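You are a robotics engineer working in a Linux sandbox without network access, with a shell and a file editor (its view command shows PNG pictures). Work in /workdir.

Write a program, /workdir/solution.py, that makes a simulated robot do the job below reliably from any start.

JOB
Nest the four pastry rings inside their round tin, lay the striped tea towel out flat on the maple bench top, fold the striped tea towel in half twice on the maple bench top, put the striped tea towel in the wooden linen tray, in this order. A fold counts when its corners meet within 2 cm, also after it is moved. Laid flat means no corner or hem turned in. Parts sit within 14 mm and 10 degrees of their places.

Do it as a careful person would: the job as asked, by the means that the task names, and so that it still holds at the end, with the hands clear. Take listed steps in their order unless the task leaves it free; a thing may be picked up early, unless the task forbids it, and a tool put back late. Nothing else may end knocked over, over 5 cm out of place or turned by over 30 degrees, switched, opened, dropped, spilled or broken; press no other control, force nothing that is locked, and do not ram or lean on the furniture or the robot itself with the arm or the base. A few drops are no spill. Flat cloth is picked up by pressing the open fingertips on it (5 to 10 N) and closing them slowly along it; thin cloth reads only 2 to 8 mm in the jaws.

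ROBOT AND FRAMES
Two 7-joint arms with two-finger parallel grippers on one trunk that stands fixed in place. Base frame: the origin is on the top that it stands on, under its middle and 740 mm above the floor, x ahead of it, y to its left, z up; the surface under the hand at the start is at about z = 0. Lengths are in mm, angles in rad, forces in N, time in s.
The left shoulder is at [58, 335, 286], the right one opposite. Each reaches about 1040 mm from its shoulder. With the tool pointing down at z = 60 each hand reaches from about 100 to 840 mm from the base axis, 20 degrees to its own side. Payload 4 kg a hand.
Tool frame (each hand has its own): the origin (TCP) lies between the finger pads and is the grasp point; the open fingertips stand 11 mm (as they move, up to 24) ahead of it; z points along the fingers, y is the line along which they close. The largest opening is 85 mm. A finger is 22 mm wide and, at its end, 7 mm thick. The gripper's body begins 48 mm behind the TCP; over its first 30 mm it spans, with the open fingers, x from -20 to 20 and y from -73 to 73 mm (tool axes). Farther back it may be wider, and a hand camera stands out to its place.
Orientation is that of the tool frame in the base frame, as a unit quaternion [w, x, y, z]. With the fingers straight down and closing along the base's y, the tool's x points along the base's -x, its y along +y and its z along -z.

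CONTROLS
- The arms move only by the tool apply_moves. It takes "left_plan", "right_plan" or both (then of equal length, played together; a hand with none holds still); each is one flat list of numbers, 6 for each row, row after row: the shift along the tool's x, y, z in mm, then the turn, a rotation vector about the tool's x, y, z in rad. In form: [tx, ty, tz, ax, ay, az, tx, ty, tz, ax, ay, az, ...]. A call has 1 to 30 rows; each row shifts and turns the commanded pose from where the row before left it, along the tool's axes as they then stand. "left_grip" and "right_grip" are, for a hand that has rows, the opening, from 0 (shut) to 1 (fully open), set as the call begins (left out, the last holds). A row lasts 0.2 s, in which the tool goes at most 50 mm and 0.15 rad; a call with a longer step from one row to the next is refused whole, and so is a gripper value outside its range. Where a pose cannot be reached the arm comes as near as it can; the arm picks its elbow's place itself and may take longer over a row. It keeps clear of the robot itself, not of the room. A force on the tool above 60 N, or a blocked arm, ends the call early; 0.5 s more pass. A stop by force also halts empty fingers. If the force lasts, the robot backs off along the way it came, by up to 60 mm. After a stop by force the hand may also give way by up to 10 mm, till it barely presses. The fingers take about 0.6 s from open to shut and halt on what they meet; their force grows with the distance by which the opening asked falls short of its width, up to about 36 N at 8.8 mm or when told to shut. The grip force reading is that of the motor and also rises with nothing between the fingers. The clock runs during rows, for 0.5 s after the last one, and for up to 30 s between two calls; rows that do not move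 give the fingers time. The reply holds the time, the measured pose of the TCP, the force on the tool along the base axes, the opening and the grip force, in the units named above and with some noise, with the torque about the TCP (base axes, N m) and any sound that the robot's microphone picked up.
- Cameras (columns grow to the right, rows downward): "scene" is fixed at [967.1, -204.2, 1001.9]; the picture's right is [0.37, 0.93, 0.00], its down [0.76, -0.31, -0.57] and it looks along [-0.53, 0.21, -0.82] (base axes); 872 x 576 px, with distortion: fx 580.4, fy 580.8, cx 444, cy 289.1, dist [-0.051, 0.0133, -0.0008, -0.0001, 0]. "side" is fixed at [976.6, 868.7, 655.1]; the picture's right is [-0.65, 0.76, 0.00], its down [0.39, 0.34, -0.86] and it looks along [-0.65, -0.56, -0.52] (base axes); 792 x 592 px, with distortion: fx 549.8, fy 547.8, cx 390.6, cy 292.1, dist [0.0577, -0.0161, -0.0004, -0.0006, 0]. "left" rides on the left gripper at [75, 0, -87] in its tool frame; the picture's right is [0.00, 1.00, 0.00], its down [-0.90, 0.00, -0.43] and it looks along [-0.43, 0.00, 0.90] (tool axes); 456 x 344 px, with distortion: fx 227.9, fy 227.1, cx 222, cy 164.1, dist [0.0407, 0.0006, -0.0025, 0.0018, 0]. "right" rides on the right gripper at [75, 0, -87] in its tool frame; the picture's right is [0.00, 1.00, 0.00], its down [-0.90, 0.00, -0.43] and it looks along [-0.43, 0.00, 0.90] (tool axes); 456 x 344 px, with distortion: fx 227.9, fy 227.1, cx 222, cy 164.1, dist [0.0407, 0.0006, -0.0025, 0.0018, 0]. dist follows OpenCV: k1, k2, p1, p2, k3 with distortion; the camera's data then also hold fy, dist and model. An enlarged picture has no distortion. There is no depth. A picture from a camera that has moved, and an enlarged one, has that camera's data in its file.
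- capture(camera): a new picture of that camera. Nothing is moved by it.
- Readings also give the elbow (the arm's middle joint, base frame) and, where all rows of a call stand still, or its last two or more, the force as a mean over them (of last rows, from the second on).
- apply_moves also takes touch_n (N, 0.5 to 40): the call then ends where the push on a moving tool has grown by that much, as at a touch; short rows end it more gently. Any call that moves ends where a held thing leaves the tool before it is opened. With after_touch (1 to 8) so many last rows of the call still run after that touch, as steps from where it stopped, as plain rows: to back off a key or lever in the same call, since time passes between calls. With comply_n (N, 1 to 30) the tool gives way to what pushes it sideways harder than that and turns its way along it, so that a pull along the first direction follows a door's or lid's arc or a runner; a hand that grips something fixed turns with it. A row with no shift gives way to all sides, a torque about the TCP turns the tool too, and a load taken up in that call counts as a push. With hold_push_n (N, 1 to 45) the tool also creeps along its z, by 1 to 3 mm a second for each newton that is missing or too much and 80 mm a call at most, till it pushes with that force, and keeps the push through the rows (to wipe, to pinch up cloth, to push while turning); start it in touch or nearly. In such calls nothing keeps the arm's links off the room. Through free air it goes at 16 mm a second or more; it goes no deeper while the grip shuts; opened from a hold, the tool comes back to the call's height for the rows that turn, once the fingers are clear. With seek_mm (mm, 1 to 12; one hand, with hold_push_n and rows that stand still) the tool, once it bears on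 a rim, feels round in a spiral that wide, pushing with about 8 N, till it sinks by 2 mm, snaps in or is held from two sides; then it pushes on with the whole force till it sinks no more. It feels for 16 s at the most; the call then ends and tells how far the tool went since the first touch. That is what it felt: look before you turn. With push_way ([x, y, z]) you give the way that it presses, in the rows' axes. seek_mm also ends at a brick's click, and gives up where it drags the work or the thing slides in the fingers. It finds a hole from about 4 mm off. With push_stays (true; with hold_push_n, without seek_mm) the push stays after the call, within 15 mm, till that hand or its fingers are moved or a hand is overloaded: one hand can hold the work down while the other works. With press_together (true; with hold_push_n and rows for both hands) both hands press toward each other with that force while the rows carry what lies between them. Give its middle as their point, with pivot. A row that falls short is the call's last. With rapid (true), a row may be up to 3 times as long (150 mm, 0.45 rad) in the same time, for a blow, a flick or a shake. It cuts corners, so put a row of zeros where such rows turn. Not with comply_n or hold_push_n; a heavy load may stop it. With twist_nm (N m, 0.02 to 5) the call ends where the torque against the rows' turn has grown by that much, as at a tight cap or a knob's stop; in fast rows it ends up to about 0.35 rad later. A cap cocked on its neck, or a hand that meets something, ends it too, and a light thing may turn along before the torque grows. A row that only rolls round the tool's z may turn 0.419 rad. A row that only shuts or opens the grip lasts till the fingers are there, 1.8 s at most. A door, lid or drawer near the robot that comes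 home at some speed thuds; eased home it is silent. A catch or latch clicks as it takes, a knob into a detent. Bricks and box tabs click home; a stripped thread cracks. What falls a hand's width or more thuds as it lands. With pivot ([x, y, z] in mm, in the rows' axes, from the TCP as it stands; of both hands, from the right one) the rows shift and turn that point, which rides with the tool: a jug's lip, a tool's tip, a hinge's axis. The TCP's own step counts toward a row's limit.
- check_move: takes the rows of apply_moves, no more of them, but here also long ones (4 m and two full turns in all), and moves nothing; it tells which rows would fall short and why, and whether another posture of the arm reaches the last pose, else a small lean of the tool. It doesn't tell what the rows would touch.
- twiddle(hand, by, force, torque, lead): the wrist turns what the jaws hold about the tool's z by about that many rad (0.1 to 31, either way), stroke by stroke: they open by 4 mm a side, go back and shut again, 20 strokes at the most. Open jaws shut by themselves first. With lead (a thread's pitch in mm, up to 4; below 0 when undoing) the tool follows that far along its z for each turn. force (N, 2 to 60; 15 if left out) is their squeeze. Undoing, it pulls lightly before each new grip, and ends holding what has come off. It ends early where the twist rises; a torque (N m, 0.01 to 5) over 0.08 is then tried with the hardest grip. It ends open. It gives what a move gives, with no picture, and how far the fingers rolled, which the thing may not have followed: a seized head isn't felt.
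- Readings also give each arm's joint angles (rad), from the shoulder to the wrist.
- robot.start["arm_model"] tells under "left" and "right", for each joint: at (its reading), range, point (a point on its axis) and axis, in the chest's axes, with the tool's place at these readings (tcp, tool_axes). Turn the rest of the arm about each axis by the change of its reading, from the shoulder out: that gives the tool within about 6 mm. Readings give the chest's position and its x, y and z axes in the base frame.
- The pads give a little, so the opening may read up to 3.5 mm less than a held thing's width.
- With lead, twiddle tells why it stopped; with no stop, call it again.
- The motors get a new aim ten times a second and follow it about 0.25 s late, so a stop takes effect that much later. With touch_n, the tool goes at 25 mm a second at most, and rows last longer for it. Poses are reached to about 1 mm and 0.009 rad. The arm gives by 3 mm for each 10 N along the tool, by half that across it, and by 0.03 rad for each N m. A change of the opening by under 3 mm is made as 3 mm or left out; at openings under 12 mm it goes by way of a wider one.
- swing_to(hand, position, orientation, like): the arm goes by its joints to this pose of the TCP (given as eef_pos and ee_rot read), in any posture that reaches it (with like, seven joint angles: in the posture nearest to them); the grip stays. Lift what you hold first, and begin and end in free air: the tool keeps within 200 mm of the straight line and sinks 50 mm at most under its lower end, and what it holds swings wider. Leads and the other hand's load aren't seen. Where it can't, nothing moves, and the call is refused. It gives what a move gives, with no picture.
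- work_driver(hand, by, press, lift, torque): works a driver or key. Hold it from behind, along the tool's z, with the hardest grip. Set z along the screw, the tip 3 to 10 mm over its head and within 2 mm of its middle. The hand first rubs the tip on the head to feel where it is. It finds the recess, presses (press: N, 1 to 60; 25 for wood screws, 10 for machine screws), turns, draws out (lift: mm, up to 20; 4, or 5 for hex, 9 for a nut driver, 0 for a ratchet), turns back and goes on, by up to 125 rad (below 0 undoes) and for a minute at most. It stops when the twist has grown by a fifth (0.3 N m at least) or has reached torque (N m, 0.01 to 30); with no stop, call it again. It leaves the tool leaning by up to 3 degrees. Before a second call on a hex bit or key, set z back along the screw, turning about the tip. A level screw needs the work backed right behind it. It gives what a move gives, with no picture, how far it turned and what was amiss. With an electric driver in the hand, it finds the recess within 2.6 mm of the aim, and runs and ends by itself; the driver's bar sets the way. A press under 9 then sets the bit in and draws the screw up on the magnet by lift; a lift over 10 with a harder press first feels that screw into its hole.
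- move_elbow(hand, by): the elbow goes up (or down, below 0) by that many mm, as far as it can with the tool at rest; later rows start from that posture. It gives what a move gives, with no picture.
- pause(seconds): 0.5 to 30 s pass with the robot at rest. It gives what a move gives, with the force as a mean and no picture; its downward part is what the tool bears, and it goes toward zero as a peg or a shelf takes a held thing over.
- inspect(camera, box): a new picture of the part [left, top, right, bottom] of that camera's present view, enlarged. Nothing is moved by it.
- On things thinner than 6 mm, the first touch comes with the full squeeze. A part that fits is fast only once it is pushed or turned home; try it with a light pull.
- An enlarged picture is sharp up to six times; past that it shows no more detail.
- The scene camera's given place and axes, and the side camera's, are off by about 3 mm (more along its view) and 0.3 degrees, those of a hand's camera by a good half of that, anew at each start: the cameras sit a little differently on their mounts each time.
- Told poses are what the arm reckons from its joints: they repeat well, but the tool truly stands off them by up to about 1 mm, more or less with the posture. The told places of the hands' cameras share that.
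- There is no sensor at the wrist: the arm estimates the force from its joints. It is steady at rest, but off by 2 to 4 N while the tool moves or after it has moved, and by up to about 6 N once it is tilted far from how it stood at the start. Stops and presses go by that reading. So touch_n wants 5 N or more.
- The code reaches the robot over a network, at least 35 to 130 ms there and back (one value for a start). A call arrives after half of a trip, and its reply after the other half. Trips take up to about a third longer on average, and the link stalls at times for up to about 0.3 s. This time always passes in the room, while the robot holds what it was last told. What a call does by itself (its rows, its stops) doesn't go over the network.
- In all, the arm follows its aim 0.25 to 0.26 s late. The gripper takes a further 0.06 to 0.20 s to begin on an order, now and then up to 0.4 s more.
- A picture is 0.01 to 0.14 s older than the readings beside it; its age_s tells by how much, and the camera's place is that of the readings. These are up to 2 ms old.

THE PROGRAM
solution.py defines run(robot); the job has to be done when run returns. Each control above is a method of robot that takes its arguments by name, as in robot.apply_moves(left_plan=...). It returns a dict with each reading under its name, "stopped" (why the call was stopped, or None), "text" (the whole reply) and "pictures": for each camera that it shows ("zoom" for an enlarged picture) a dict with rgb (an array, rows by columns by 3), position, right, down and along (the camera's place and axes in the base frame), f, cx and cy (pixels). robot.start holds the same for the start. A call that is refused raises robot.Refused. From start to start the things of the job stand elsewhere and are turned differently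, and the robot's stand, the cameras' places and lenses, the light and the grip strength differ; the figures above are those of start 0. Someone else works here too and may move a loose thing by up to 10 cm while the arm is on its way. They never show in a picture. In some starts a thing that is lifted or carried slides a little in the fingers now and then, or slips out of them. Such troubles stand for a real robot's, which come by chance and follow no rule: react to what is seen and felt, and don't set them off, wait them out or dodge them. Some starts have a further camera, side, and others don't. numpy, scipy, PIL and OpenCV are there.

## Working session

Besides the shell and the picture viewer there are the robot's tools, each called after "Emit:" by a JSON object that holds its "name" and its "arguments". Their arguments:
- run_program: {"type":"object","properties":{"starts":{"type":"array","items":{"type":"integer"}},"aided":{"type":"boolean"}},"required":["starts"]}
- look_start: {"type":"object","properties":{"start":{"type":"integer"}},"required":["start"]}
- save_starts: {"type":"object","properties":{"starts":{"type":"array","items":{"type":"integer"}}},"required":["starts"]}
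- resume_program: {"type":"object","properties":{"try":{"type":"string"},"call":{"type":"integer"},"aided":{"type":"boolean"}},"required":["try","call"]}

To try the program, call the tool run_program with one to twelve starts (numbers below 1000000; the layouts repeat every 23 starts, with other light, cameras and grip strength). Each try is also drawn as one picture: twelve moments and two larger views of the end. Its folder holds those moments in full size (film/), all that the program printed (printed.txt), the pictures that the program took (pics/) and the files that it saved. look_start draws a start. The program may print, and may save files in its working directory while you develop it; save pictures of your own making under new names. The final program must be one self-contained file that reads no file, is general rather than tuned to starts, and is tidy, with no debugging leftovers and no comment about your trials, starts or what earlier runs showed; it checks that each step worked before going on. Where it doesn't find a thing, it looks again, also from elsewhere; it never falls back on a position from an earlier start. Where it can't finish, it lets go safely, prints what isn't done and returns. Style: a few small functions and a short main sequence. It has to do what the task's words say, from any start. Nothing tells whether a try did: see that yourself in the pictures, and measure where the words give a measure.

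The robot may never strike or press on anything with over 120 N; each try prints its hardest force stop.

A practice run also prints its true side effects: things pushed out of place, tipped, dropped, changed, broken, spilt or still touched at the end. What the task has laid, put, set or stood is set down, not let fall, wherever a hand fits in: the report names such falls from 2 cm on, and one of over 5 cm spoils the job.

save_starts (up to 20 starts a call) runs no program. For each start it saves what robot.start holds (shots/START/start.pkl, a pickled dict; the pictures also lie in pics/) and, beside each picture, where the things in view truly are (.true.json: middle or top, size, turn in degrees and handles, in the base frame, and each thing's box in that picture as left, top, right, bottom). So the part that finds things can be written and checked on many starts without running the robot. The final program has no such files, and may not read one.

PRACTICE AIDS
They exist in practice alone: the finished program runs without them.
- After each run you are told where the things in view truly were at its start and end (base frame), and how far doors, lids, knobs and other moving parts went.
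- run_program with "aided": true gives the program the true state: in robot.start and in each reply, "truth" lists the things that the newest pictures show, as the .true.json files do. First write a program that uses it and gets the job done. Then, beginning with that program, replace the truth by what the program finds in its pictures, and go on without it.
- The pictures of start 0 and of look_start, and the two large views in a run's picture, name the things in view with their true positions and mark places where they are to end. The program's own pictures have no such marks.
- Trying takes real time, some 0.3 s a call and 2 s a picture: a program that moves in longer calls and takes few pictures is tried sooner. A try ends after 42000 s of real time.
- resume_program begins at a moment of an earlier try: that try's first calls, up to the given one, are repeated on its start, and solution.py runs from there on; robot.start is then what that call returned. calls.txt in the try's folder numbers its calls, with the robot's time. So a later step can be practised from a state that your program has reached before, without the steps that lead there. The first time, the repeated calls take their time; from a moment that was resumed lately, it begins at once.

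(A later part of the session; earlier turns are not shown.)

```bash
cd /workdir; cat src/50_towel.py
```

```text
# ---------------------------------------------------------------- handling cloth

Pinch = namedtuple("Pinch", "opening force thinnest thickest")  # with the openings that tell of a good hold

CORNER_PINCHES = (Pinch(56, 8, 1.75, 7), Pinch(62, 10, 1.4, 7))
SHEET_PINCH, CREASE_PINCH = Pinch(42, 8, 1.4, 7), Pinch(80, 14, 4, 14)
CORNER_INSET = 42


def level_lean(hand, at, yaw):
    """The lean that the arm needs at a place on the bench, taken so that both fingertips stay level."""
    out = at - SHOULDERS[hand][:2]
    share = heading(yaw) @ unit(out)
    return heading(yaw) * least_lean(norm(out), 0) / np.copysign(max(abs(share), 0.5), share)


def press(bot, spots, opening, force):
    """Set the open fingertips on the cloth and press; spots give each hand's place and yaw."""
    bot.follow({hand: [fingertips(hand, at, 80, yaw, opening),
                       fingertips(hand, at, 14, yaw, opening, level_lean(hand, at, yaw))]
                for hand, (at, yaw) in spots.items()}, grips=dict.fromkeys(spots, opening))
    bot.grip(dict.fromkeys(spots, opening), 7, hold_push_n=force)


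def work_fingers(bot, stills, first, last, force):
    """Close or open the fingers slowly along the cloth; each hand's `still` points to a finger that stays put."""
    openings = np.linspace(first, last, 1 + max(5, int(np.ceil(abs(first - last) / 9.5))))
    for before, after in zip(openings, openings[1:]):
        bot.shift({hand: at_height(still, 0) * (before - after) / 2 for hand, still in stills.items()},
                  grips=dict.fromkeys(stills, after), hold_push_n=force)


def pinch(bot, spots, kind, still=(0, 0)):
    """Push up a ridge between the fingers and take it; gives the hands without a good hold."""
    hands = list(spots)
    press(bot, spots, kind.opening, kind.force)
    work_fingers(bot, dict.fromkeys(hands, still), kind.opening, max(kind.thickest, 9), kind.force)
    bot.shift(dict.fromkeys(hands, 5 * UP))
    bot.grip(dict.fromkeys(hands, 0))
    for _ in range(2):
        jammed = [hand for hand in hands if bot.opening(hand) > kind.thickest]
        if jammed:
            bot.grip({hand: bot.opening(hand) + 5 for hand in jammed})
            bot.grip(dict.fromkeys(jammed, 0))
    bot.shift(dict.fromkeys(hands, 20 * UP))
    return [hand for hand in hands if not bot.has_cloth(hand) or bot.opening(hand) < kind.thinnest]


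def pinch_corners(bot, corners, inset=CORNER_INSET):
    """Take corners, each given with its direction into the cloth; the fingers close along that."""
    for deeper, kind in zip((0, 12), CORNER_PINCHES):
        empty = pinch(bot, {hand: (tip + (inset + deeper) * inward, bearing(inward) - SIDE[hand] * np.pi / 2)
                            for hand, (tip, inward) in corners.items()}, kind)
        corners = {hand: corners[hand] for hand in empty}
        if not corners:
            return
    raise Trouble("the fingers did not get hold of a corner of the towel")


def carry(bot, hold, way, step=48, rest=0, lean=None):
    """Move hands as one through places, heights and turns; the hold gives each hand's offset and yaw."""
    bot.follow({hand: [fingertips(hand, at + rotated(offset, turn), z, yaw + turn, 0, lean) for at, z, turn in way]
                for hand, (offset, yaw) in hold.items()}, step, rest=rest)
    if not all(map(bot.has_cloth, hold)):
        raise Trouble("the towel slipped out of the fingers")


def release(bot, hands, opening=40):
    bot.grip(dict.fromkeys(hands, opening))
    bot.shift({hand: -70 * bot.pose(hand).axes[:, 2] for hand in hands}, 25)


def abreast(span, splay=0.0):
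    """The hold of hands side by side, turned so that the cloth leads off forward (splay above 0) or backward."""
    return {hand: (np.array([0, SIDE[hand] * span / 2]), -np.pi + SIDE[hand] * splay) for hand in HANDS}


def spots_of(hold, at, turn=0.0):
    return {hand: (at + rotated(offset, turn), yaw + turn) for hand, (offset, yaw) in hold.items()}


def stretch(bot, at, z, splay, least, most):
    """Draw the hands apart until the cloth between them is taut; gives their span."""
    def span():
        return norm(tips_of(bot.pose("left")) - tips_of(bot.pose("right")))

    carry(bot, abreast(min(span() - 10, least), splay), [(at, z, 0)])
    stopped = bot.shift({hand: [0, SIDE[hand] * (most - span()) / 2, 0] for hand in HANDS}, 3.5, touch_n=6)
    if stopped and "as much as was asked" not in stopped:
        raise Trouble(stopped)
    return span() - 6


def slide_cloth(bot, span, start, goal, widen):
    """Press on cloth with both hands and slide it from one place and turn to another, smoothing it sideways."""
    press(bot, spots_of(abreast(span), *start), 40, 8)
    bot.send(bot.route({hand: [fingertips(hand, at, tips_of(bot.pose(hand), 40)[2], yaw, 40, level_lean(hand, at, yaw))]
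                        for hand, (at, yaw) in spots_of(abreast(span + widen), *goal).items()}, 8), hold_push_n=8)
    bot.shift(dict.fromkeys(HANDS, 8 * UP))
    release(bot, HANDS, 50)


def see_towel(bot, hand, at, distance=480, size=(400, 640), z=2, others=None):
    """The towel from above; the view widens and moves on if it isn't there."""
    others = [other for other in HANDS if other != hand] if others is None else others
    for aside in (0, 150, -150):
        cloth = find_cloth(look_down(bot, hand, np.add(at, (0, aside)), distance, size, others), z)
        if cloth:
            return cloth
        distance, size = 520, (500, 800)
    raise Trouble("the towel is nowhere to be seen")


def set_cloth_down(bot, y):
    """Lower what the hands still hold onto the free stretch of the bench, and let go of it."""
    for _ in range(2):
        tips = {hand: tips_of(bot.pose(hand)) for hand in HANDS if bot.has_cloth(hand)}
        if tips:
            with suppress(Trouble):
                bot.park([hand for hand in HANDS if hand not in tips])
            middle = np.mean(list(tips.values()), 0)
            hold = {hand: (0.95 * (tips[hand] - middle)[:2], lean_and_yaw(hand, bot.pose(hand))[1]) for hand in tips}
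            with suppress(Trouble):
                carry(bot, hold, [(middle[:2], max(middle[2], 240), 0), ((340, y), 240, 0), ((470, y), 25, 0)], 35)
                release(bot, hold)
    for hand in filter(bot.has_cloth, HANDS):
        with suppress(Trouble):
            bot.feel(hand, (25 - tips_of(bot.pose(hand))[2]) * UP, 5)
        release(bot, [hand])
    with suppress(Trouble):
        bot.park(HANDS)


# ---------------------------------------------------------------- spreading the towel

FLAT_X = BENCH_FRONT - 16 - TOWEL_SHORT / 2  # the middle of the flat towel


def trail(bot, holder, y):
    """Let the towel hang from one hand and draw it across the bench; gives its tail, which is always a corner."""
    hold, side = {holder: (np.zeros(2), -np.pi)}, SIDE[holder]
    end = np.array([400, y + 215 * side])
    for lower in (0, 130, 230):
        way = [((x, y + aside * side), z - lower, 0)
               for x, aside, z in ((420, -185, 555), (410, -30, 420), (400, 120, 310), (400, 215, 290))]
        carry(bot, hold, [((430, y + 30 * side), 330, 0), way[0]], rest=3)
        carry(bot, hold, way[1:], rest=1)
        cloth = find_cloth(look_down(bot, OTHER[holder], (410, y - 110 * side), 300, (260, 300)), 2)
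        if cloth and norm(cloth.outline - end).max() > 200:
            tip, inward = cloth_tip(cloth, norm(cloth.outline - end))
            return tip, unit(inward + unit(end - tip))
        bot.park([OTHER[holder]])
    raise Trouble("the towel hangs in a bundle")


def take_diagonal(bot, y):
    """Pass the towel from hand to hand by its tail until the hands hold opposite corners; gives their span."""
    holder = next(filter(bot.has_cloth, HANDS))
    try:
        for _ in range(8):
            if bot.has_cloth(OTHER[holder]):
                release(bot, [OTHER[holder]])
            bot.park([OTHER[holder]])
            pinch_corners(bot, {OTHER[holder]: trail(bot, holder, y)}, CORNER_INSET - 4)
            span = stretch(bot, (360, y - 10), 320, 0, 380, 490)
            if span > 360:
                return span
            holder = OTHER[holder]
        raise Trouble("the towel stays tangled")
    except Trouble:
        set_cloth_down(bot, y)
        raise


def take_long_hem(bot, span, y):
    """Lay the towel down as two flaps behind its diagonal, and move one hand on to the upper flap's corner."""
    hold = abreast(span - 14)
    carry(bot, hold, [((260, y - 10), 315, 0)], rest=4)
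    carry(bot, hold, [((x, y - 10), z, 0) for x, z in ((290, 240), (430, 120), (530, 50))], 35)
    overlap = np.array([450, y - 10])
    flaps = find_cloth(bot.look("scene", at_height(rect_outline(Rect(overlap, 0, (300, 400))), 10)), 10)
    hand = "left" if flaps and np.prod(stripe_direction(flaps, overlap, 55)) < 0 else "right"
    carry(bot, {hand: hold[hand]}, [((530, y - 10 - 20 * SIDE[hand]), 25, 0)])
    release(bot, [hand])
    cloth = see_towel(bot, hand, (370, y - 10 + 60 * SIDE[hand]), 400, (340, 400), others=())
    pinch_corners(bot, {hand: cloth_tip(cloth, cloth.outline @ unit([-1, 0.35 * SIDE[hand]]))})


def lay_inward(bot, y):
    """Draw the towel in over the bench's edge, which smooths its far part, and set the held corners down."""
    hold = abreast(stretch(bot, (420, y), 330, np.pi / 4, 350, 430), np.pi / 4)
    carry(bot, hold, [((620, y), 320, 0)], rest=2)
    carry(bot, hold, [((x, y), z, 0) for x, z in ((610, 180), (450, 60), (315, 40), (325, 9))], 35)
    bot.grip(dict.fromkeys(HANDS, 0), 4, hold_push_n=8)
    work_fingers(bot, {hand: heading(-SIDE[hand] * np.pi / 4) for hand in HANDS}, 4, 62, 8)
    bot.shift(dict.fromkeys(HANDS, 70 * UP))


def corner_of(sheet, k):
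    corner = sheet.corners[k]
    return corner, unit(unit(sheet.hems[k] - corner) + unit(sheet.hems[k - 1] - corner))


def lay_outward(bot, y):
    """Draw the towel outward until the held corners hang free beyond the bench's edge."""
    hold = abreast(stretch(bot, (420, y), 330, -np.pi / 4, 350, 430), -np.pi / 4)
    carry(bot, hold, [((220, y), 335, 0)], rest=3)
    carry(bot, hold, [((x, y), z, 0) for x, z in ((330, 275), (440, 160), (550, 50), (BENCH_FRONT + 25, 8))], 35)
    release(bot, HANDS)


def draw_into_place(bot, sheet, y):
    near, turn = sheet.corners[1:3].mean(0), bearing(sheet.corners[1] - sheet.corners[2]) - np.pi / 2
    slide_cloth(bot, 320, (near + 32 * heading(turn), turn), (np.array([FLAT_X - TOWEL_SHORT / 2 + 32, y]), 0), 8)


def smooth_corner(bot, sheet, k):
    """Stroke a pleat out of a corner by opening the fingers over it."""
    hand, (corner, inward), missing = HANDS[k // 2], corner_of(sheet, k), min(sheet.missing[k], 22)
    press(bot, {hand: (corner + (missing + 33) * inward, easy_yaw(hand, corner, bearing(inward) + np.pi / 2))}, 36, 7)
    work_fingers(bot, {hand: inward}, 36, 52 + missing, 7)
    bot.shift({hand: 60 * UP})


def lies_open(cloth, sheet):
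    """Whether the towel lies as one sheet, with its length across the bench."""
    return (cloth_area(cloth) > 0.58 * TOWEL_LONG * TOWEL_SHORT and side_lengths(sheet)[1::2].min() > 390
            and abs(stripe_direction(cloth, sheet.hems.mean(0), 100)[1]) > 0.9)


def lies_square(sheet, size, slack):
    return max(*sheet.missing, *np.abs(side_lengths(sheet) - np.tile(size, 2))) < slack


def spread_towel(bot, y):
    """Gives the towel once it lies flat in its place."""
    draws, relays, strokes = 2, 1, 1
    while bot.has_time():
        if any(map(bot.has_cloth, HANDS)):
            take_long_hem(bot, take_diagonal(bot, y), y)
            lay_inward(bot, y)
            draws, relays, strokes = 2, 3, 0
        cloth = see_towel(bot, "left", (FLAT_X, y))
        sheet = fit_sheet(cloth)
        is_open, is_flat = lies_open(cloth, sheet), lies_square(sheet, (TOWEL_SHORT, TOWEL_LONG), 10)
        overhangs = np.any((sheet.corners[[0, 3], 0] > BENCH_FRONT - 3) & (side_lengths(sheet)[::2] < TOWEL_SHORT - 6))
        if is_open and draws and (overhangs or is_flat and norm(sheet.hems.mean(0) - (FLAT_X, y)) > 30):
            draw_into_place(bot, sheet, y)
            draws -= 1
        elif is_open and is_flat:
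            return sheet
        elif is_open and strokes and sheet.missing.max() > 8:
            smooth_corner(bot, sheet, np.argmax(sheet.missing))
            strokes -= 1
        elif is_open and relays and sheet.missing[[0, 3]].max() < 18:
            pinch_corners(bot, {"left": corner_of(sheet, 0), "right": corner_of(sheet, 3)})
            (lay_outward if relays % 2 else lay_inward)(bot, y)
            draws, relays, strokes = 2, relays - 1, 1
        else:
            pinch_corners(bot, {"left": free_corner(cloth, y)})
    raise Trouble("the towel would not lie flat")


# ---------------------------------------------------------------- folding the towel

DOUBLED_SIZE, FOLDED_SIZE = (TOWEL_SHORT + 3, TOWEL_LONG / 2), (TOWEL_SHORT / 2 + 2, TOWEL_LONG / 2 + 3)
FIRST_FOLD_BIAS = np.array([[0, -0.6], [0, 0.6]])  # the upper layer tends to come out toward the robot
TENT_HEIGHT, TENT_REACH, TENT_SLOPE = 170, 200, 0.74
RIDGE_DEPTH, RIDGE_MARGIN = 22, 34  # where the right hand takes the ridge: below its top and short of its end
RIDGE_THINNEST = 3.0  # four layers between the fingers read more than this


def hold_along(a, b, insets):
    """The middle between the left hand near a and the right one near b, and their hold on a ridge that joins them."""
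    a, b, yaw = a + insets[0] * unit(b - a), b + insets[1] * unit(a - b), bearing(a - b) - np.pi
    return (a + b) / 2, {"left": ((a - b) / 2, yaw), "right": ((b - a) / 2, yaw)}


def lay_doubled(bot, hold, length, ridge, way, turn, slant=0):
    """Lower cloth that hangs from a ridge, drawing it along until the ridge is at its place, and let go.

    Fingers that slant back along the cloth bend it less, so that its layers end level with each other."""
    start, low = ridge - way * (length + 35), 9 + 18 * slant
    lean = -slant * way if slant else None
    carry(bot, hold, [(start, length + 20, turn)], 35, 4, lean)
    carry(bot, hold, [(start + 10 * way, length, turn), (ridge - 25 * way, max(22, low + 5), turn), (ridge, low, turn)],
          25, 0, lean)
    bot.grip(dict.fromkeys(hold, 24))
    bot.follow({hand: [fingertips(hand, ridge + rotated(offset, turn) + 55 * np.sin(slant) * way, z, yaw + turn, 24, lean)
                       for z, lean in ((low + 55 * np.cos(slant), -0.75 * slant * way if slant else None), (120, None))]
                for hand, (offset, yaw) in hold.items()}, 25)


def fold_across(bot, sheet, y):
    """Lift the towel by the line between its long hems' middles and lay it down doubled."""
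    middle, length = np.array([FLAT_X, y]), TOWEL_LONG / 2
    far, near = sheet.hems[[3, 1]] + FIRST_FOLD_BIAS
    at, hold = hold_along(far, near, (18, 18))
    if pinch(bot, spots_of(hold, at), SHEET_PINCH):
        raise Trouble("the fingers did not get hold of the towel's middle")
    carry(bot, hold, [(at, 0.7 * length, 0)], 30)
    lay_doubled(bot, hold, length, middle + (0, length / 2 - 10), heading(np.pi / 2), -bearing(far - near))
    sheet = fit_sheet(see_towel(bot, "left", middle, 480, (400, 340), 5))
    if not lies_square(sheet, DOUBLED_SIZE, 12):
        raise Trouble("the corners of the first fold do not meet")
    return sheet


def pitch_tent(bot, start, hem):
    """Raise the first crease at a place, so that a ridge runs down to the open hems; gives the left hand's pose."""
    down, yaw = unit(hem - start), bearing(start - hem) - np.pi
    if all(pinch(bot, {"left": (start, yaw)}, kind) for kind in (SHEET_PINCH, CORNER_PINCHES[0])):
        raise Trouble("the fingers did not get hold of the first crease")
    top = hem - TENT_REACH * down
    way = [fingertips("left", at, TENT_HEIGHT * share, yaw, 0, -TENT_SLOPE * share * down)
           for at, share in (((start + top) / 2 - 8 * down, 0.5), (top, 1))]
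    bot.move("left", *way, step=20, rest=1)
    return way[-1]


def find_ridge_end(bot, guess):
    """Where the tent's ridge ends, by two views of the right hand's camera as it comes down toward the guess."""
    down, planes, points = unit(-guess.axes[:2, 0]), [], []
    for back in (160, 50):
        bot.move("right", shifted(guess, 30 * guess.axes[:, 0] - back * guess.axes[:, 2]), grip=56, rest=1)
        end = tips_of(guess)
        picture = bot.look("right", ball(end, 60))
        plan = Plan([picture], end[:2] - 70, end[:2] + 70, end[2], 0.5)
        cloth = plan.points[towel_mask(plan)]
        if not len(cloth):
            raise Trouble("the towel does not hang as a tent")
        ray = unit(at_height(cloth[cloth @ down > (cloth @ down).max() - 2].mean(0), end[2]) - picture["position"])
        planes.append(np.eye(3) - np.outer(ray, ray))
        points.append(planes[-1] @ picture["position"])
    return np.linalg.solve(sum(planes), sum(points))


def take_ridge(bot, top, length):
    """Straddle the ridge near its end with the right hand and shut on all of its layers; gives the hands' span."""
    guess = shifted(top, -length * top.axes[:, 0])
    slope = find_ridge_end(bot, guess) + RIDGE_DEPTH * top.axes[:, 2] - tips_of(top)
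    span, axes = norm(slope) - RIDGE_MARGIN, turn_onto(-top.axes[:, 0], unit(slope)) @ top.axes
    if norm(slope + length * top.axes[:, 0]) > 50:
        raise Trouble("the towel does not hang as a tent")
    for deeper in (0, 7):
        at = tips_of(top) + span * unit(slope) + (deeper - tip_length(0)) * axes[:, 2]
        bot.move("right", Pose(at, axes), step=25, grip=56)
        bot.grip({"right": 0})
        if bot.opening("right") > RIDGE_THINNEST:
            return span
    raise Trouble("the fingers did not get hold of both open hems")


def fold_along(bot, sheet, y):
    """Lift the doubled towel by the line from its crease to its open hems and lay it down doubled again."""
    middle, length, way = np.array([290, y + 10]), TOWEL_SHORT / 2, heading(-0.17)
    crease, hem = sheet.hems[[0, 2]]
    start = crease + 10 * unit(hem - crease)
    span = take_ridge(bot, pitch_tent(bot, start, hem), norm(hem - start))
    at, hold = hold_along(start, hem, (0, norm(hem - start) - span))
    carry(bot, hold, [(at, length + 20, 0)], 20)
    lay_doubled(bot, hold, length, middle + way * (length / 2 - 10), way, bearing(across(way)) - bearing(crease - hem),
                slant=1.05)
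    sheet = fit_sheet(see_towel(bot, "left", middle, 350, (280, 360), 7))
    if not lies_square(sheet, FOLDED_SIZE, 12):
        raise Trouble("the corners of the second fold do not meet")
    return sheet


# ---------------------------------------------------------------- the towel into the tray

FOLDED_HANG = 113  # how far the folded towel hangs from its pushed-up crease


def take_crease(bot, sheet):
    """Push the folded edge up against a finger that rests on the towel, so that no layer slides, and take it."""
    at, hold = hold_along(sheet.corners[0], sheet.corners[3], (26, 26))
    inward = across(unit(sheet.corners[0] - sheet.corners[3]))
    at = at + (CREASE_PINCH.opening / 2 - 8) * inward
    if pinch(bot, spots_of(hold, at), CREASE_PINCH, inward):
        raise Trouble("the fingers did not get hold of the folded towel")
    return at + (CREASE_PINCH.opening - CREASE_PINCH.thickest) / 2 * inward, hold, inward


def move_folded(bot, sheet, tray):
    """Draw the towel by its crease over the bench and the tray's left wall, so that its layers never hang loose."""
    at, hold, inward = take_crease(bot, sheet)
    way = -rect_axes(tray)[1]
    turn, rim = bearing(way) - bearing(-inward), tray.at - way * (TRAY_SIZE[1] - TRAY_WALL) / 2
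    bend, start = crossing((at, inward), (rim, way)), rim - 55 * way
    carry(bot, hold, [((1 - t) ** 2 * at + 2 * t * (1 - t) * bend + t ** 2 * start, 20, turn * t)
                      for t in np.linspace(0.2, 1, 5)], 20)
    carry(bot, hold, [(rim + ahead * way, z, turn) for ahead, z in ((-25, 46), (25, 46), (60, 34), (110, 24))]
          + [(tray.at + (FOLDED_HANG - 9 - TOWEL_SHORT / 4) * way, TRAY_FLOOR + 9, turn)], 20)
    release(bot, hold, 24)


def lay_in_tray(bot, sheet, tray):
    move_folded(bot, sheet, tray)
    for _ in range(4):
        bot.park(["left"])
        tray = measure_tray(bot)
        sheet = fit_sheet(see_towel(bot, "right", tray.at, 400, (340, 340), TRAY_FLOOR + 7))
        middle, turn = sheet.hems.mean(0), bearing(sheet.hems[3] - sheet.hems[1]) - np.pi / 2
        direction = tray.angle - np.pi / 2
        if not lies_square(sheet, FOLDED_SIZE[::-1], 30):
            pinch(bot, {"right": (middle, turn - np.pi / 2)}, SHEET_PINCH)
            raise Trouble("the towel did not stay folded in the tray")
        if norm(middle - tray.at) < 8 and abs(turn - direction) < 0.09:
            return
        lead = np.copysign(35, (tray.at - middle) @ heading(direction))
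        slide_cloth(bot, 156, (middle + lead * heading(turn), turn), (tray.at + lead * heading(direction), direction), 0)
    raise Trouble("the towel would not lie in the middle of the tray")


def put_towel_away(bot, bench):
    for tries_left in reversed(range(12)):
        try:
            if not bench.has_room:
                set_cloth_down(bot, bench.folding_y)
                bench.make_room()
            sheet = spread_towel(bot, bench.middle)
            sheet = fold_across(bot, sheet, bench.folding_y)
            sheet = fold_along(bot, sheet, bench.folding_y)
            return lay_in_tray(bot, sheet, bench.bring_tray())
        except Trouble as trouble:
            if not (tries_left and bot.has_time()):
                set_cloth_down(bot, bench.folding_y)
                raise
            print("Beginning again with the towel:", trouble)
```

```bash
cd /workdir; cat src/10_head.py src/27_cloth.py src/30_robot.py
```

```text
"""Nest four pastry rings in their tin, then spread a tea towel, fold it twice and lay it in the tray.

Lengths are in mm and angles in rad, in the robot's base frame.
"""
from collections import namedtuple
from contextlib import suppress
from itertools import product, repeat, takewhile

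import cv2
import numpy as np
from scipy import ndimage
from scipy.optimize import least_squares, minimize
from scipy.spatial.transform import Rotation

RINGS = {"red": 30, "yellow": 40, "green": 50, "blue": 60}  # diameters, in the order of nesting
RING_HEIGHT = 28
RIM_INSET = 1.6  # from a ring's outside to the middle of its fluted edge
TIN_DIAMETER, TIN_HEIGHT, TIN_FLOOR = 72, 14, 2.5
BOARD_SIZE, BOARD_HEIGHT = (270, 190), 10
TRAY_SIZE, TRAY_HEIGHT, TRAY_FLOOR = (320, 260), 30, 6
TOWEL_LONG, TOWEL_SHORT = 470, 330
BENCH_FRONT = 577
HANDS = ("left", "right")
UP = np.array([0.0, 0.0, 1.0])

Pose = namedtuple("Pose", "at axes")
Round = namedtuple("Round", "at axis")  # a ring's middle, or the middle of the tin's rim
Rect = namedtuple("Rect", "at angle size")  # size[0] lies along the angle


class Trouble(Exception):
    """A step did not go as it should."""


# ---------------------------------------------------------------- geometry

def norm(v):
    return np.linalg.norm(v, axis=-1)


def unit(v):
    return np.asarray(v, float) / max(norm(v), 1e-9)


def heading(angle):
    return np.array([np.cos(angle), np.sin(angle)])


def bearing(v):
    return np.arctan2(v[1], v[0])


def across(v):
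    return np.array([-v[1], v[0]])


def rotated(v, angle):
    return np.cos(angle) * np.asarray(v) + np.sin(angle) * across(v)


def at_height(xy, z):
    xy = np.asarray(xy, float)[..., :2]
    return np.concatenate([xy, np.full(xy.shape[:-1] + (1,), float(z))], -1)


def turned(vector):
    return Rotation.from_rotvec(vector).as_matrix()


def turn_onto(a, b):
    """The smallest rotation that takes direction a to direction b."""
    normal = np.cross(a, b)
    return turned(unit(normal) * np.arctan2(norm(normal), a @ b))


def tilt(axis):
    return np.arccos(min(abs(axis[2]), 1.0))


def downward(yaw=0.0, pitch=0.0):
    """Tool axes with the fingers down; at yaw 0 they close along y, with the camera toward the robot."""
    return turned(UP * yaw) @ np.diag([-1.0, 1.0, -1.0]) @ turned([0, pitch, 0])


def circle(centre, axis, radius, count=60):
    angles = np.arange(count) * 2 * np.pi / count
    return centre + radius * at_height(heading(angles).T, 0) @ turn_onto(UP, axis).T


def ball(centre, radius):
    return np.concatenate([circle(centre, axis, radius, 16) for axis in np.eye(3)])


def rect_axes(rect):
    return np.array([heading(rect.angle), across(heading(rect.angle))])


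def rect_corners(rect):
    signs = np.array([[1, 1], [-1, 1], [-1, -1], [1, -1]])
    return rect.at + (signs * rect.size / 2) @ rect_axes(rect)


def rect_outline(rect, count=30):
    corners = rect_corners(rect)
    return np.linspace(corners, np.roll(corners, -1, 0), count, endpoint=False).reshape(-1, 2)


def outside_by(rect, points):
    """How far points lie outside a rectangle; below 0 inside it."""
    beyond = np.abs((np.asarray(points)[..., :2] - rect.at) @ rect_axes(rect).T) - np.array(rect.size) / 2
    return norm(np.maximum(beyond, 0)) + np.minimum(beyond.max(-1), 0)




Cloth = namedtuple("Cloth", "plan mask outline")
Sheet = namedtuple("Sheet", "corners hems missing")  # from the far left corner and the left hem on, anticlockwise


def find_cloth(picture, z):
    plan = Plan([picture], (110, -620), (BENCH_FRONT, 560), z, 1.5)
    mask = towel_mask(plan)
    if mask.sum() * plan.step ** 2 < 4000:
        return None
    contour = max(cv2.findContours(mask.astype(np.uint8), cv2.RETR_EXTERNAL, cv2.CHAIN_APPROX_NONE)[0], key=len)[:, 0]
    return Cloth(plan, mask, plan.points[contour[:, 1], contour[:, 0]])


def cloth_area(cloth):
    return cloth.mask.sum() * cloth.plan.step ** 2


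def cloth_near(cloth, at, radius):
    points = cloth.plan.points[cloth.mask]
    return points[norm(points - at) < radius]


def cloth_tip(cloth, score):
    """The outline's point with the highest score, and the direction from it into the cloth."""
    tip = cloth.outline[np.argmax(score)]
    return tip, unit(cloth_near(cloth, tip, 60).mean(0) - tip)


def free_corner(cloth, y):
    """The point of a heap, in easy reach of the left hand, that sticks out farthest and is most like a square corner."""
    filled = cv2.filter2D(cloth.mask.astype(np.float32), -1, disc(30 / cloth.plan.step).astype(np.float32))
    share = cloth.plan.read(filled, cloth.outline) / disc(30 / cloth.plan.step).sum()
    awkward = (np.abs(norm(cloth.outline - SHOULDERS["left"][:2]) - 480) > 240) | (cloth.outline[:, 0] > BENCH_FRONT - 4)
    awkward |= np.abs(cloth.outline[:, 1] - y) > TOWEL_LONG / 2 + 40
    out = norm(cloth.outline - cloth.plan.points[cloth.mask].mean(0))
    return cloth_tip(cloth, out - 300 * np.abs(share - 0.25) - 200 * awkward)


def hem_line(outline, a, b, first, last):
    """A point on, and the direction of, the outline along the given stretch of the way from a to b."""
    along, aside = ((outline - a) @ np.array([unit(b - a), across(unit(b - a))]).T).T
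    points = outline[(along > first) & (along < last) & (np.abs(aside) < 50)]
    if len(points) < 8:
        return a, unit(b - a)
    line = cv2.fitLine(points.astype(np.float32), cv2.DIST_L1, 0, 0.01, 0.01).ravel().astype(float)
    return line[2:], line[:2]


def crossing(one, other):
    return one[0] + one[1] * ((other[0] - one[0]) @ across(other[1])) / (one[1] @ across(other[1]) + 1e-9)


def fit_sheet(cloth):
    """Cloth as a four-sided sheet: where its hems would meet, their middles, and how much of each corner is missing."""
    outline = cloth.outline
    angle = (np.radians(cv2.minAreaRect(outline.astype(np.float32))[2]) + np.pi / 4) % (np.pi / 2) - np.pi / 4
    corners = [outline[np.argmax(outline @ heading(angle + np.pi / 4 + k * np.pi / 2))] for k in range(4)]
    for _ in range(2):
        corners = [crossing(*(hem_line(outline, a, b, 25, 0.45 * norm(b - a)) for b in (corners[k - 1], corners[k - 3])))
                   for k, a in enumerate(corners)]
    hems = [crossing(hem_line(outline, a, b, 0.35 * norm(b - a), 0.65 * norm(b - a)), ((a + b) / 2, across(unit(b - a))))
            for a, b in zip(corners, corners[1:] + corners)]
    return Sheet(np.array(corners), np.array(hems), np.array([norm(outline - corner).min() for corner in corners]))


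def side_lengths(sheet):
    return norm(sheet.corners - sheet.hems) + norm(np.roll(sheet.corners, -1, 0) - sheet.hems)


def stripe_direction(cloth, at, radius):
    """The way the stripes run around a place."""
    blue = cv2.GaussianBlur(cloth.plan.masks["blue"].astype(np.float32), (0, 0), 2)
    slopes = np.stack(np.gradient(blue), -1)[norm(cloth.plan.points - at) < radius]
    return np.linalg.eigh(slopes.T @ slopes)[1][:, 0]


# ---------------------------------------------------------------- the robot

SHOULDERS = {"left": np.array([60.0, 330.0, 286.0]), "right": np.array([60.0, -330.0, 286.0])}
CAMERA_IN_TOOL = np.array([75.0, 0.0, -87.0])
SIDE = {"left": 1, "right": -1}
OTHER = {"left": "right", "right": "left"}
PARKED = {"left": np.array([300.0, 640.0, 330.0]), "right": np.array([400.0, -440.0, 330.0])}
MAX_OPENING = 85
TRAVEL_HEIGHT = 120
PATIENCE = 1800  # seconds after which a step that went wrong is not begun again


def tip_length(opening):
    """How far the fingertips stand ahead of the TCP."""
    return np.sqrt(57 ** 2 - (opening / 2 - 5.5) ** 2) - 32.7


def hand_boxes(opening):
    """The hand as boxes in the tool frame, each with its low and high corner: four of the fingers, body, camera."""
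    tip, gap = tip_length(opening), opening / 2
    finger = [([-11, gap, tip - 20], [11, gap + 9, tip]), ([-19, 0.6 * gap, -50], [19, gap + 31, tip - 27])]
    mirrored = [([a[0], -b[1], a[2]], [b[0], -a[1], b[2]]) for a, b in finger]
    return np.array(finger + mirrored + [([-38, -45, -220], [38, 45, -65]), (CAMERA_IN_TOOL - 20, CAMERA_IN_TOOL + 20)])


def clearance(pose, opening, obstacles):
    """The least distance from the hand at this pose to any of these points."""
    local = ((obstacles - pose.at) @ pose.axes)[:, None]
    low, high = hand_boxes(opening).transpose(1, 0, 2)
    beyond = np.maximum(low - local, local - high)
    return (norm(np.maximum(beyond, 0)) + np.minimum(beyond.max(-1), 0)).min(initial=1e3)


def easy_yaw(hand, at, yaw=None, period=np.pi):
    """The yaw in the middle of the wrist's range at a place, or the equivalent of a yaw that is nearest to it."""
    middle = bearing(at[:2] - SHOULDERS[hand][:2]) - np.pi
    return middle if yaw is None else middle + (yaw - middle + period / 2) % period - period / 2


def leaning(lean, yaw):
    """Tool axes at a yaw, leant over by a level rotation vector."""
    return turned(lean) @ downward(yaw)


def least_lean(radius, z):
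    """How far the fingers should point away from the shoulder here, so that the elbow stays ahead of it if it can."""
    upper, fore, hand = 421, 314, 336
    costs = {}
    for lean in np.arange(-40, 60) / 50:
        wrist = np.array([radius - hand * np.sin(lean), z + hand * np.cos(lean) - SHOULDERS["left"][2]])
        span = norm(wrist)
        if 262 < span < 712:
            upper_rise = bearing(wrist) + np.arccos((span ** 2 + upper ** 2 - fore ** 2) / (2 * span * upper))
            fore_rise = bearing(wrist) - np.arccos((span ** 2 + fore ** 2 - upper ** 2) / (2 * span * fore))
            if fore_rise + np.pi / 2 - lean < 1.98:
                costs[lean] = abs(lean) + 5 * max(upper_rise - 1.48, 0)
    if not costs:
        raise Trouble("a place is out of reach")
    return min(costs, key=costs.get)


def fingertips(hand, at, z, yaw, opening=0, lean=None):
    """The pose that has the fingertips at this place; with no lean given, as upright as the arm allows."""
    out = np.asarray(at, float)[:2] - SHOULDERS[hand][:2]
    middle = easy_yaw(hand, np.asarray(at, float))
    yaw = middle + np.clip((yaw - middle + np.pi) % (2 * np.pi) - np.pi, -2.9, 2.9)
    lean = least_lean(norm(out), z) * unit(out) if lean is None else lean
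    axes = leaning(-at_height(across(lean), 0), yaw)
    return Pose(at_height(at, z) - tip_length(opening) * axes[:, 2], axes)


def parked(hand):
    return Pose(PARKED[hand], downward(easy_yaw(hand, PARKED[hand])))


def tips_of(pose, opening=0):
    return pose.at + tip_length(opening) * pose.axes[:, 2]


def lean_and_yaw(hand, pose):
    lean = turn_onto(-UP, pose.axes[:, 2])
    yaw = bearing(-(lean.T @ pose.axes)[:, 0])
    return Rotation.from_matrix(lean).as_rotvec(), easy_yaw(hand, pose.at, yaw, 2 * np.pi)


def between(hand, a, b, count):
    """Poses along the straight way from a to b, with the wrist turning the way that its range allows."""
    (lean_a, yaw_a), (lean_b, yaw_b) = lean_and_yaw(hand, a), lean_and_yaw(hand, b)
    return [Pose(a.at + (b.at - a.at) * t, leaning(lean_a + (lean_b - lean_a) * t, yaw_a + (yaw_b - yaw_a) * t))
            for t in np.arange(1, count + 1) / count]


def row_count(hand, a, b, step):
    (lean_a, yaw_a), (lean_b, yaw_b) = lean_and_yaw(hand, a), lean_and_yaw(hand, b)
    turn = norm(lean_b - lean_a) + abs(yaw_b - yaw_a)
    return int(np.ceil(max(norm(b.at - a.at) / step, turn / 0.145, 1e-3)))


def hands_apart(a, b):
    """The least distance between the two hands' axes, from the grippers' bodies up to the wrists."""
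    one, other = (pose.at - np.linspace(50, 312, 10)[:, None] * pose.axes[:, 2] for pose in (a, b))
    return norm(one[:, None] - other).min()


def as_rows(poses):
    return [float(value) for a, b in zip(poses, poses[1:])
            for value in (*a.axes.T @ (b.at - a.at), *Rotation.from_matrix(a.axes.T @ b.axes).as_rotvec())]


def shifted(pose, shift):
    return Pose(pose.at + shift, pose.axes)


def view_pose(target, distance, yaw):
    """The upright hand pose whose camera has the target in the middle of the view that the fingers leave free."""
    axes = downward(yaw)
    return Pose(target - axes @ (distance * unit([-0.19, 0, 1]) + CAMERA_IN_TOOL), axes)


def mount_error(picture, pose):
    """How far a hand camera sits from its told place, in the tool frame, by where it sees the open fingers' edges."""
    field = edge_distance(morph(tints(picture["rgb"], picture["wood"])[0] < -0.85, cv2.MORPH_OPEN, 2))
    edges = np.concatenate([np.linspace([7.5, 42.6, 11], [-4.5, 42.6, 11], 8),
                            np.linspace([-10.5, 42.6, 5], [-10.5, 42.6, -13], 8)])
    edges, error = np.concatenate([edges, edges * [1, -1, 1]]), np.zeros(3)
    for softness in (7, 1):
        fit = least_squares(lambda e: sample(field, project(picture, pose.at + (edges - e) @ pose.axes.T), 30),
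                            error, loss="cauchy", f_scale=softness)
        error = fit.x
    return error if np.mean(np.abs(fit.fun) < 1.5) > 0.8 else np.zeros(3)


class Bot:
    """The robot's controls in terms of poses in the base frame."""

    def __init__(self, robot):
        self.robot, self.readings, self.wood, self.mounts, self.asked = robot, robot.start, {}, {}, {}

    def pose(self, hand):
        w, x, y, z = self.readings[hand + "_ee_rot"]
        return Pose(np.array(self.readings[hand + "_eef_pos"], float), Rotation.from_quat([x, y, z, w]).as_matrix())

    def opening(self, hand):
        return self.readings[hand + "_grip_width"]

    def has_time(self):
        return self.readings["t"] < PATIENCE

    def holds(self, hand):
        return self.readings[hand + "_grasp_force"] > 5 and self.opening(hand) > 0.8

    def has_cloth(self, hand):
        return self.asked.get(hand) == 0 and 0.8 < self.opening(hand) < 20

    def send(self, paths, grips=None, **options):
        """Play lists of poses, one row from each to the next; gives the reason if that was stopped."""
        self.asked.update(grips or {})
        options.update({hand + "_grip": min(opening / MAX_OPENING, 1.0) for hand, opening in (grips or {}).items()})
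        for first in range(0, len(next(iter(paths.values()))) - 1, 30):
            plans = {hand + "_plan": as_rows(path[first:first + 31]) for hand, path in paths.items()}
            try:
                self.readings = self.robot.apply_moves(**plans, **options)
            except self.robot.Refused as refusal:
                raise Trouble(f"a move was refused: {refusal}") from refusal
            if self.readings["stopped"]:
                return self.readings["stopped"]
        return None

    def route(self, ways, step, rest=0):
        """Rows through lists of waypoints, which the hands pass at the same moments."""
        paths = {hand: [self.pose(hand)] for hand in ways}
        for goals in zip(*ways.values()):
            count = max(row_count(hand, paths[hand][-1], goal, step) for hand, goal in zip(ways, goals))
            for hand, goal in zip(ways, goals):
                paths[hand] += between(hand, paths[hand][-1], goal, count)
        return {hand: path + path[-1:] * rest for hand, path in paths.items()}

    def follow(self, ways, step=48, grips=None, rest=0):
        paths = self.route(ways, step, rest)
        gaps = [hands_apart(*poses) for poses in zip(*(paths.get(hand, repeat(self.pose(hand))) for hand in HANDS))]
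        if min(gaps) < min(125, gaps[0] - 5):
            raise Trouble("the hands would come too near each other")
        stopped = self.send(paths, grips)
        if stopped:
            raise Trouble(stopped)
        for hand, way in ways.items():
            if norm(self.pose(hand).at - way[-1].at) > 15:
                raise Trouble(f"the {hand} hand did not get to its goal")

    def move(self, hand, *way, step=48, grip=None, rest=0):
        self.follow({hand: way}, step, None if grip is None else {hand: grip}, rest)

    def feel(self, hand, shift, step):
        """Move slowly until the tool meets something; tells whether it did."""
        stopped = self.shift({hand: shift}, step, touch_n=6)
        if stopped and "as much as was asked" not in stopped:
            raise Trouble(stopped)
        return bool(stopped)

    def grip(self, grips, rows=1, **options):
        self.send({hand: [self.pose(hand)] * (rows + 1) for hand in grips}, grips, **options)

    def shift(self, shifts, step=48, **options):
        return self.send(self.route({hand: [shifted(self.pose(hand), shift)] for hand, shift in shifts.items()}, step),
                         **options)

    def rise(self, hands, z):
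        low = [hand for hand in hands if self.pose(hand).at[2] < z]
        if low:
            self.follow({hand: [Pose(at_height(self.pose(hand).at, z), self.pose(hand).axes)] for hand in low})

    def park(self, hands):
        """Raise the hands and take them to their own sides, out of the fixed camera's view of the work."""
        if hands:
            self.rise(hands, TRAVEL_HEIGHT)
            self.unwind(hands)
            self.follow({hand: [parked(hand)] for hand in hands}, grips=dict.fromkeys(hands, MAX_OPENING))

    def unwind(self, hands):
        """Swing arms whose upper joints have wound round against each other back into their usual posture."""
        for hand in hands:
            if abs(self.readings[hand + "_joint angles"][2]) > 1.3:
                self.rise([hand], 250)
                at, axes = parked(hand)
                x, y, z, w = Rotation.from_matrix(axes).as_quat().tolist()
                usual = [-SIDE[hand] * float(bearing(at - SHOULDERS[hand])), 0.2, 0, 1.5, 0, 1.4, 0]
                with suppress(self.robot.Refused):
                    self.readings = self.robot.swing_to(hand=hand, position=at.tolist(), orientation=[w, x, y, z],
                                                        like=usual)

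    def calibrate(self):
        """Have each hand's camera look at its own fingertips against the bare back of the bench."""
        places = {"left": np.array([280.0, 330.0, 220.0]), "right": np.array([240.0, -140.0, 200.0])}
        self.follow({hand: [Pose(at, downward(-np.pi))] for hand, at in places.items()},
                    grips={hand: MAX_OPENING for hand in HANDS}, rest=2)
        for hand in HANDS:
            pose = self.pose(hand)
            tips = pose.at + np.array(list(product((-25, 25), (-55, 55), [11]))) @ pose.axes.T
            self.mounts[hand] = mount_error(self.look(hand, tips), pose)
        self.park(HANDS)

    def look(self, camera, around=None):
        """A picture, enlarged to what holds these points, with the wood's colour and where no robot is in the way."""
        if around is None or camera not in self.wood:
            picture = self.annotate(self.robot.capture(camera=camera)["pictures"][camera], camera)
            if around is None:
                return picture
        pixels = project(self.camera_now(camera), around)
        size = self.robot.start["pictures"][camera]["rgb"].shape[1::-1]
        low, high = np.clip(pixels.min(0), 0, np.subtract(size, 30)), np.clip(pixels.max(0), 30, size)
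        box = [int(v) for v in (*low, *np.maximum(high, low + 30))]
        return self.annotate(self.robot.inspect(camera=camera, box=box)["pictures"]["zoom"], camera)

    def camera_now(self, camera):
        picture = dict(self.robot.start["pictures"][camera])
        if camera in HANDS:
            then, now = Bot(self.robot).pose(camera), self.pose(camera)
            turn = now.axes @ then.axes.T
            picture.update({axis: turn @ picture[axis] for axis in ("right", "down", "along")},
                           position=now.at + turn @ (picture["position"] - then.at))
        return picture

    def annotate(self, picture, camera):
        if camera in self.mounts:
            picture = dict(picture, position=picture["position"] + self.pose(camera).axes @ self.mounts[camera])
        picture = dict(picture, clear=(~self.own_body(picture, camera)).astype(np.float32))
        if camera not in self.wood:
            pixels = project(picture, np.array(list(product(range(120, 560, 6), range(-120, 400, 6), [0]))))
            columns, rows = pixels[sample(picture["clear"], pixels) > 0.99].astype(int).T
            rgb = picture["rgb"][rows, columns].astype(np.float32)
            warmth = rgb[:, 0] / (rgb[:, 2] + 1)
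            self.wood[camera] = np.median(rgb[warmth > 0.85 * np.percentile(warmth, 70)], 0)
        return dict(picture, wood=self.wood[camera])

    def own_body(self, picture, camera):
        """The pixels that the robot's hands and arms cover."""
        parts = []
        for hand in HANDS:
            pose, shoulder = self.pose(hand), SHOULDERS[hand]
            boxes = hand_boxes(self.opening(hand)) + np.array([[-1.5], [1.5]])
            parts += [pose.at + np.array(list(product(*box.T))) @ pose.axes.T
                      for box in (boxes[:4] if hand == camera else boxes)]
            joints = [at_height(shoulder, 0), shoulder, np.array(self.readings[hand + "_elbow"], float),
                      pose.at - 310 * pose.axes[:, 2], pose.at - 190 * pose.axes[:, 2]]
            for a, b in list(zip(joints, joints[1:]))[:1 if hand == camera else None]:
                parts.append(np.concatenate([circle(end, unit(b - a), 58, 12) for end in np.linspace(a, b, 8)]))
        parts.append(np.concatenate([circle(z * UP, UP, 60, 12) for z in (0, 120)]))
        covered = np.zeros(picture["rgb"].shape[:2], bool)
        for points in parts:
            ahead = (points - picture["position"]) @ picture["along"] > 0.55 * norm(points - picture["position"])
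            covered |= hull_mask(covered.shape, project(picture, points[ahead]))
        return covered
```

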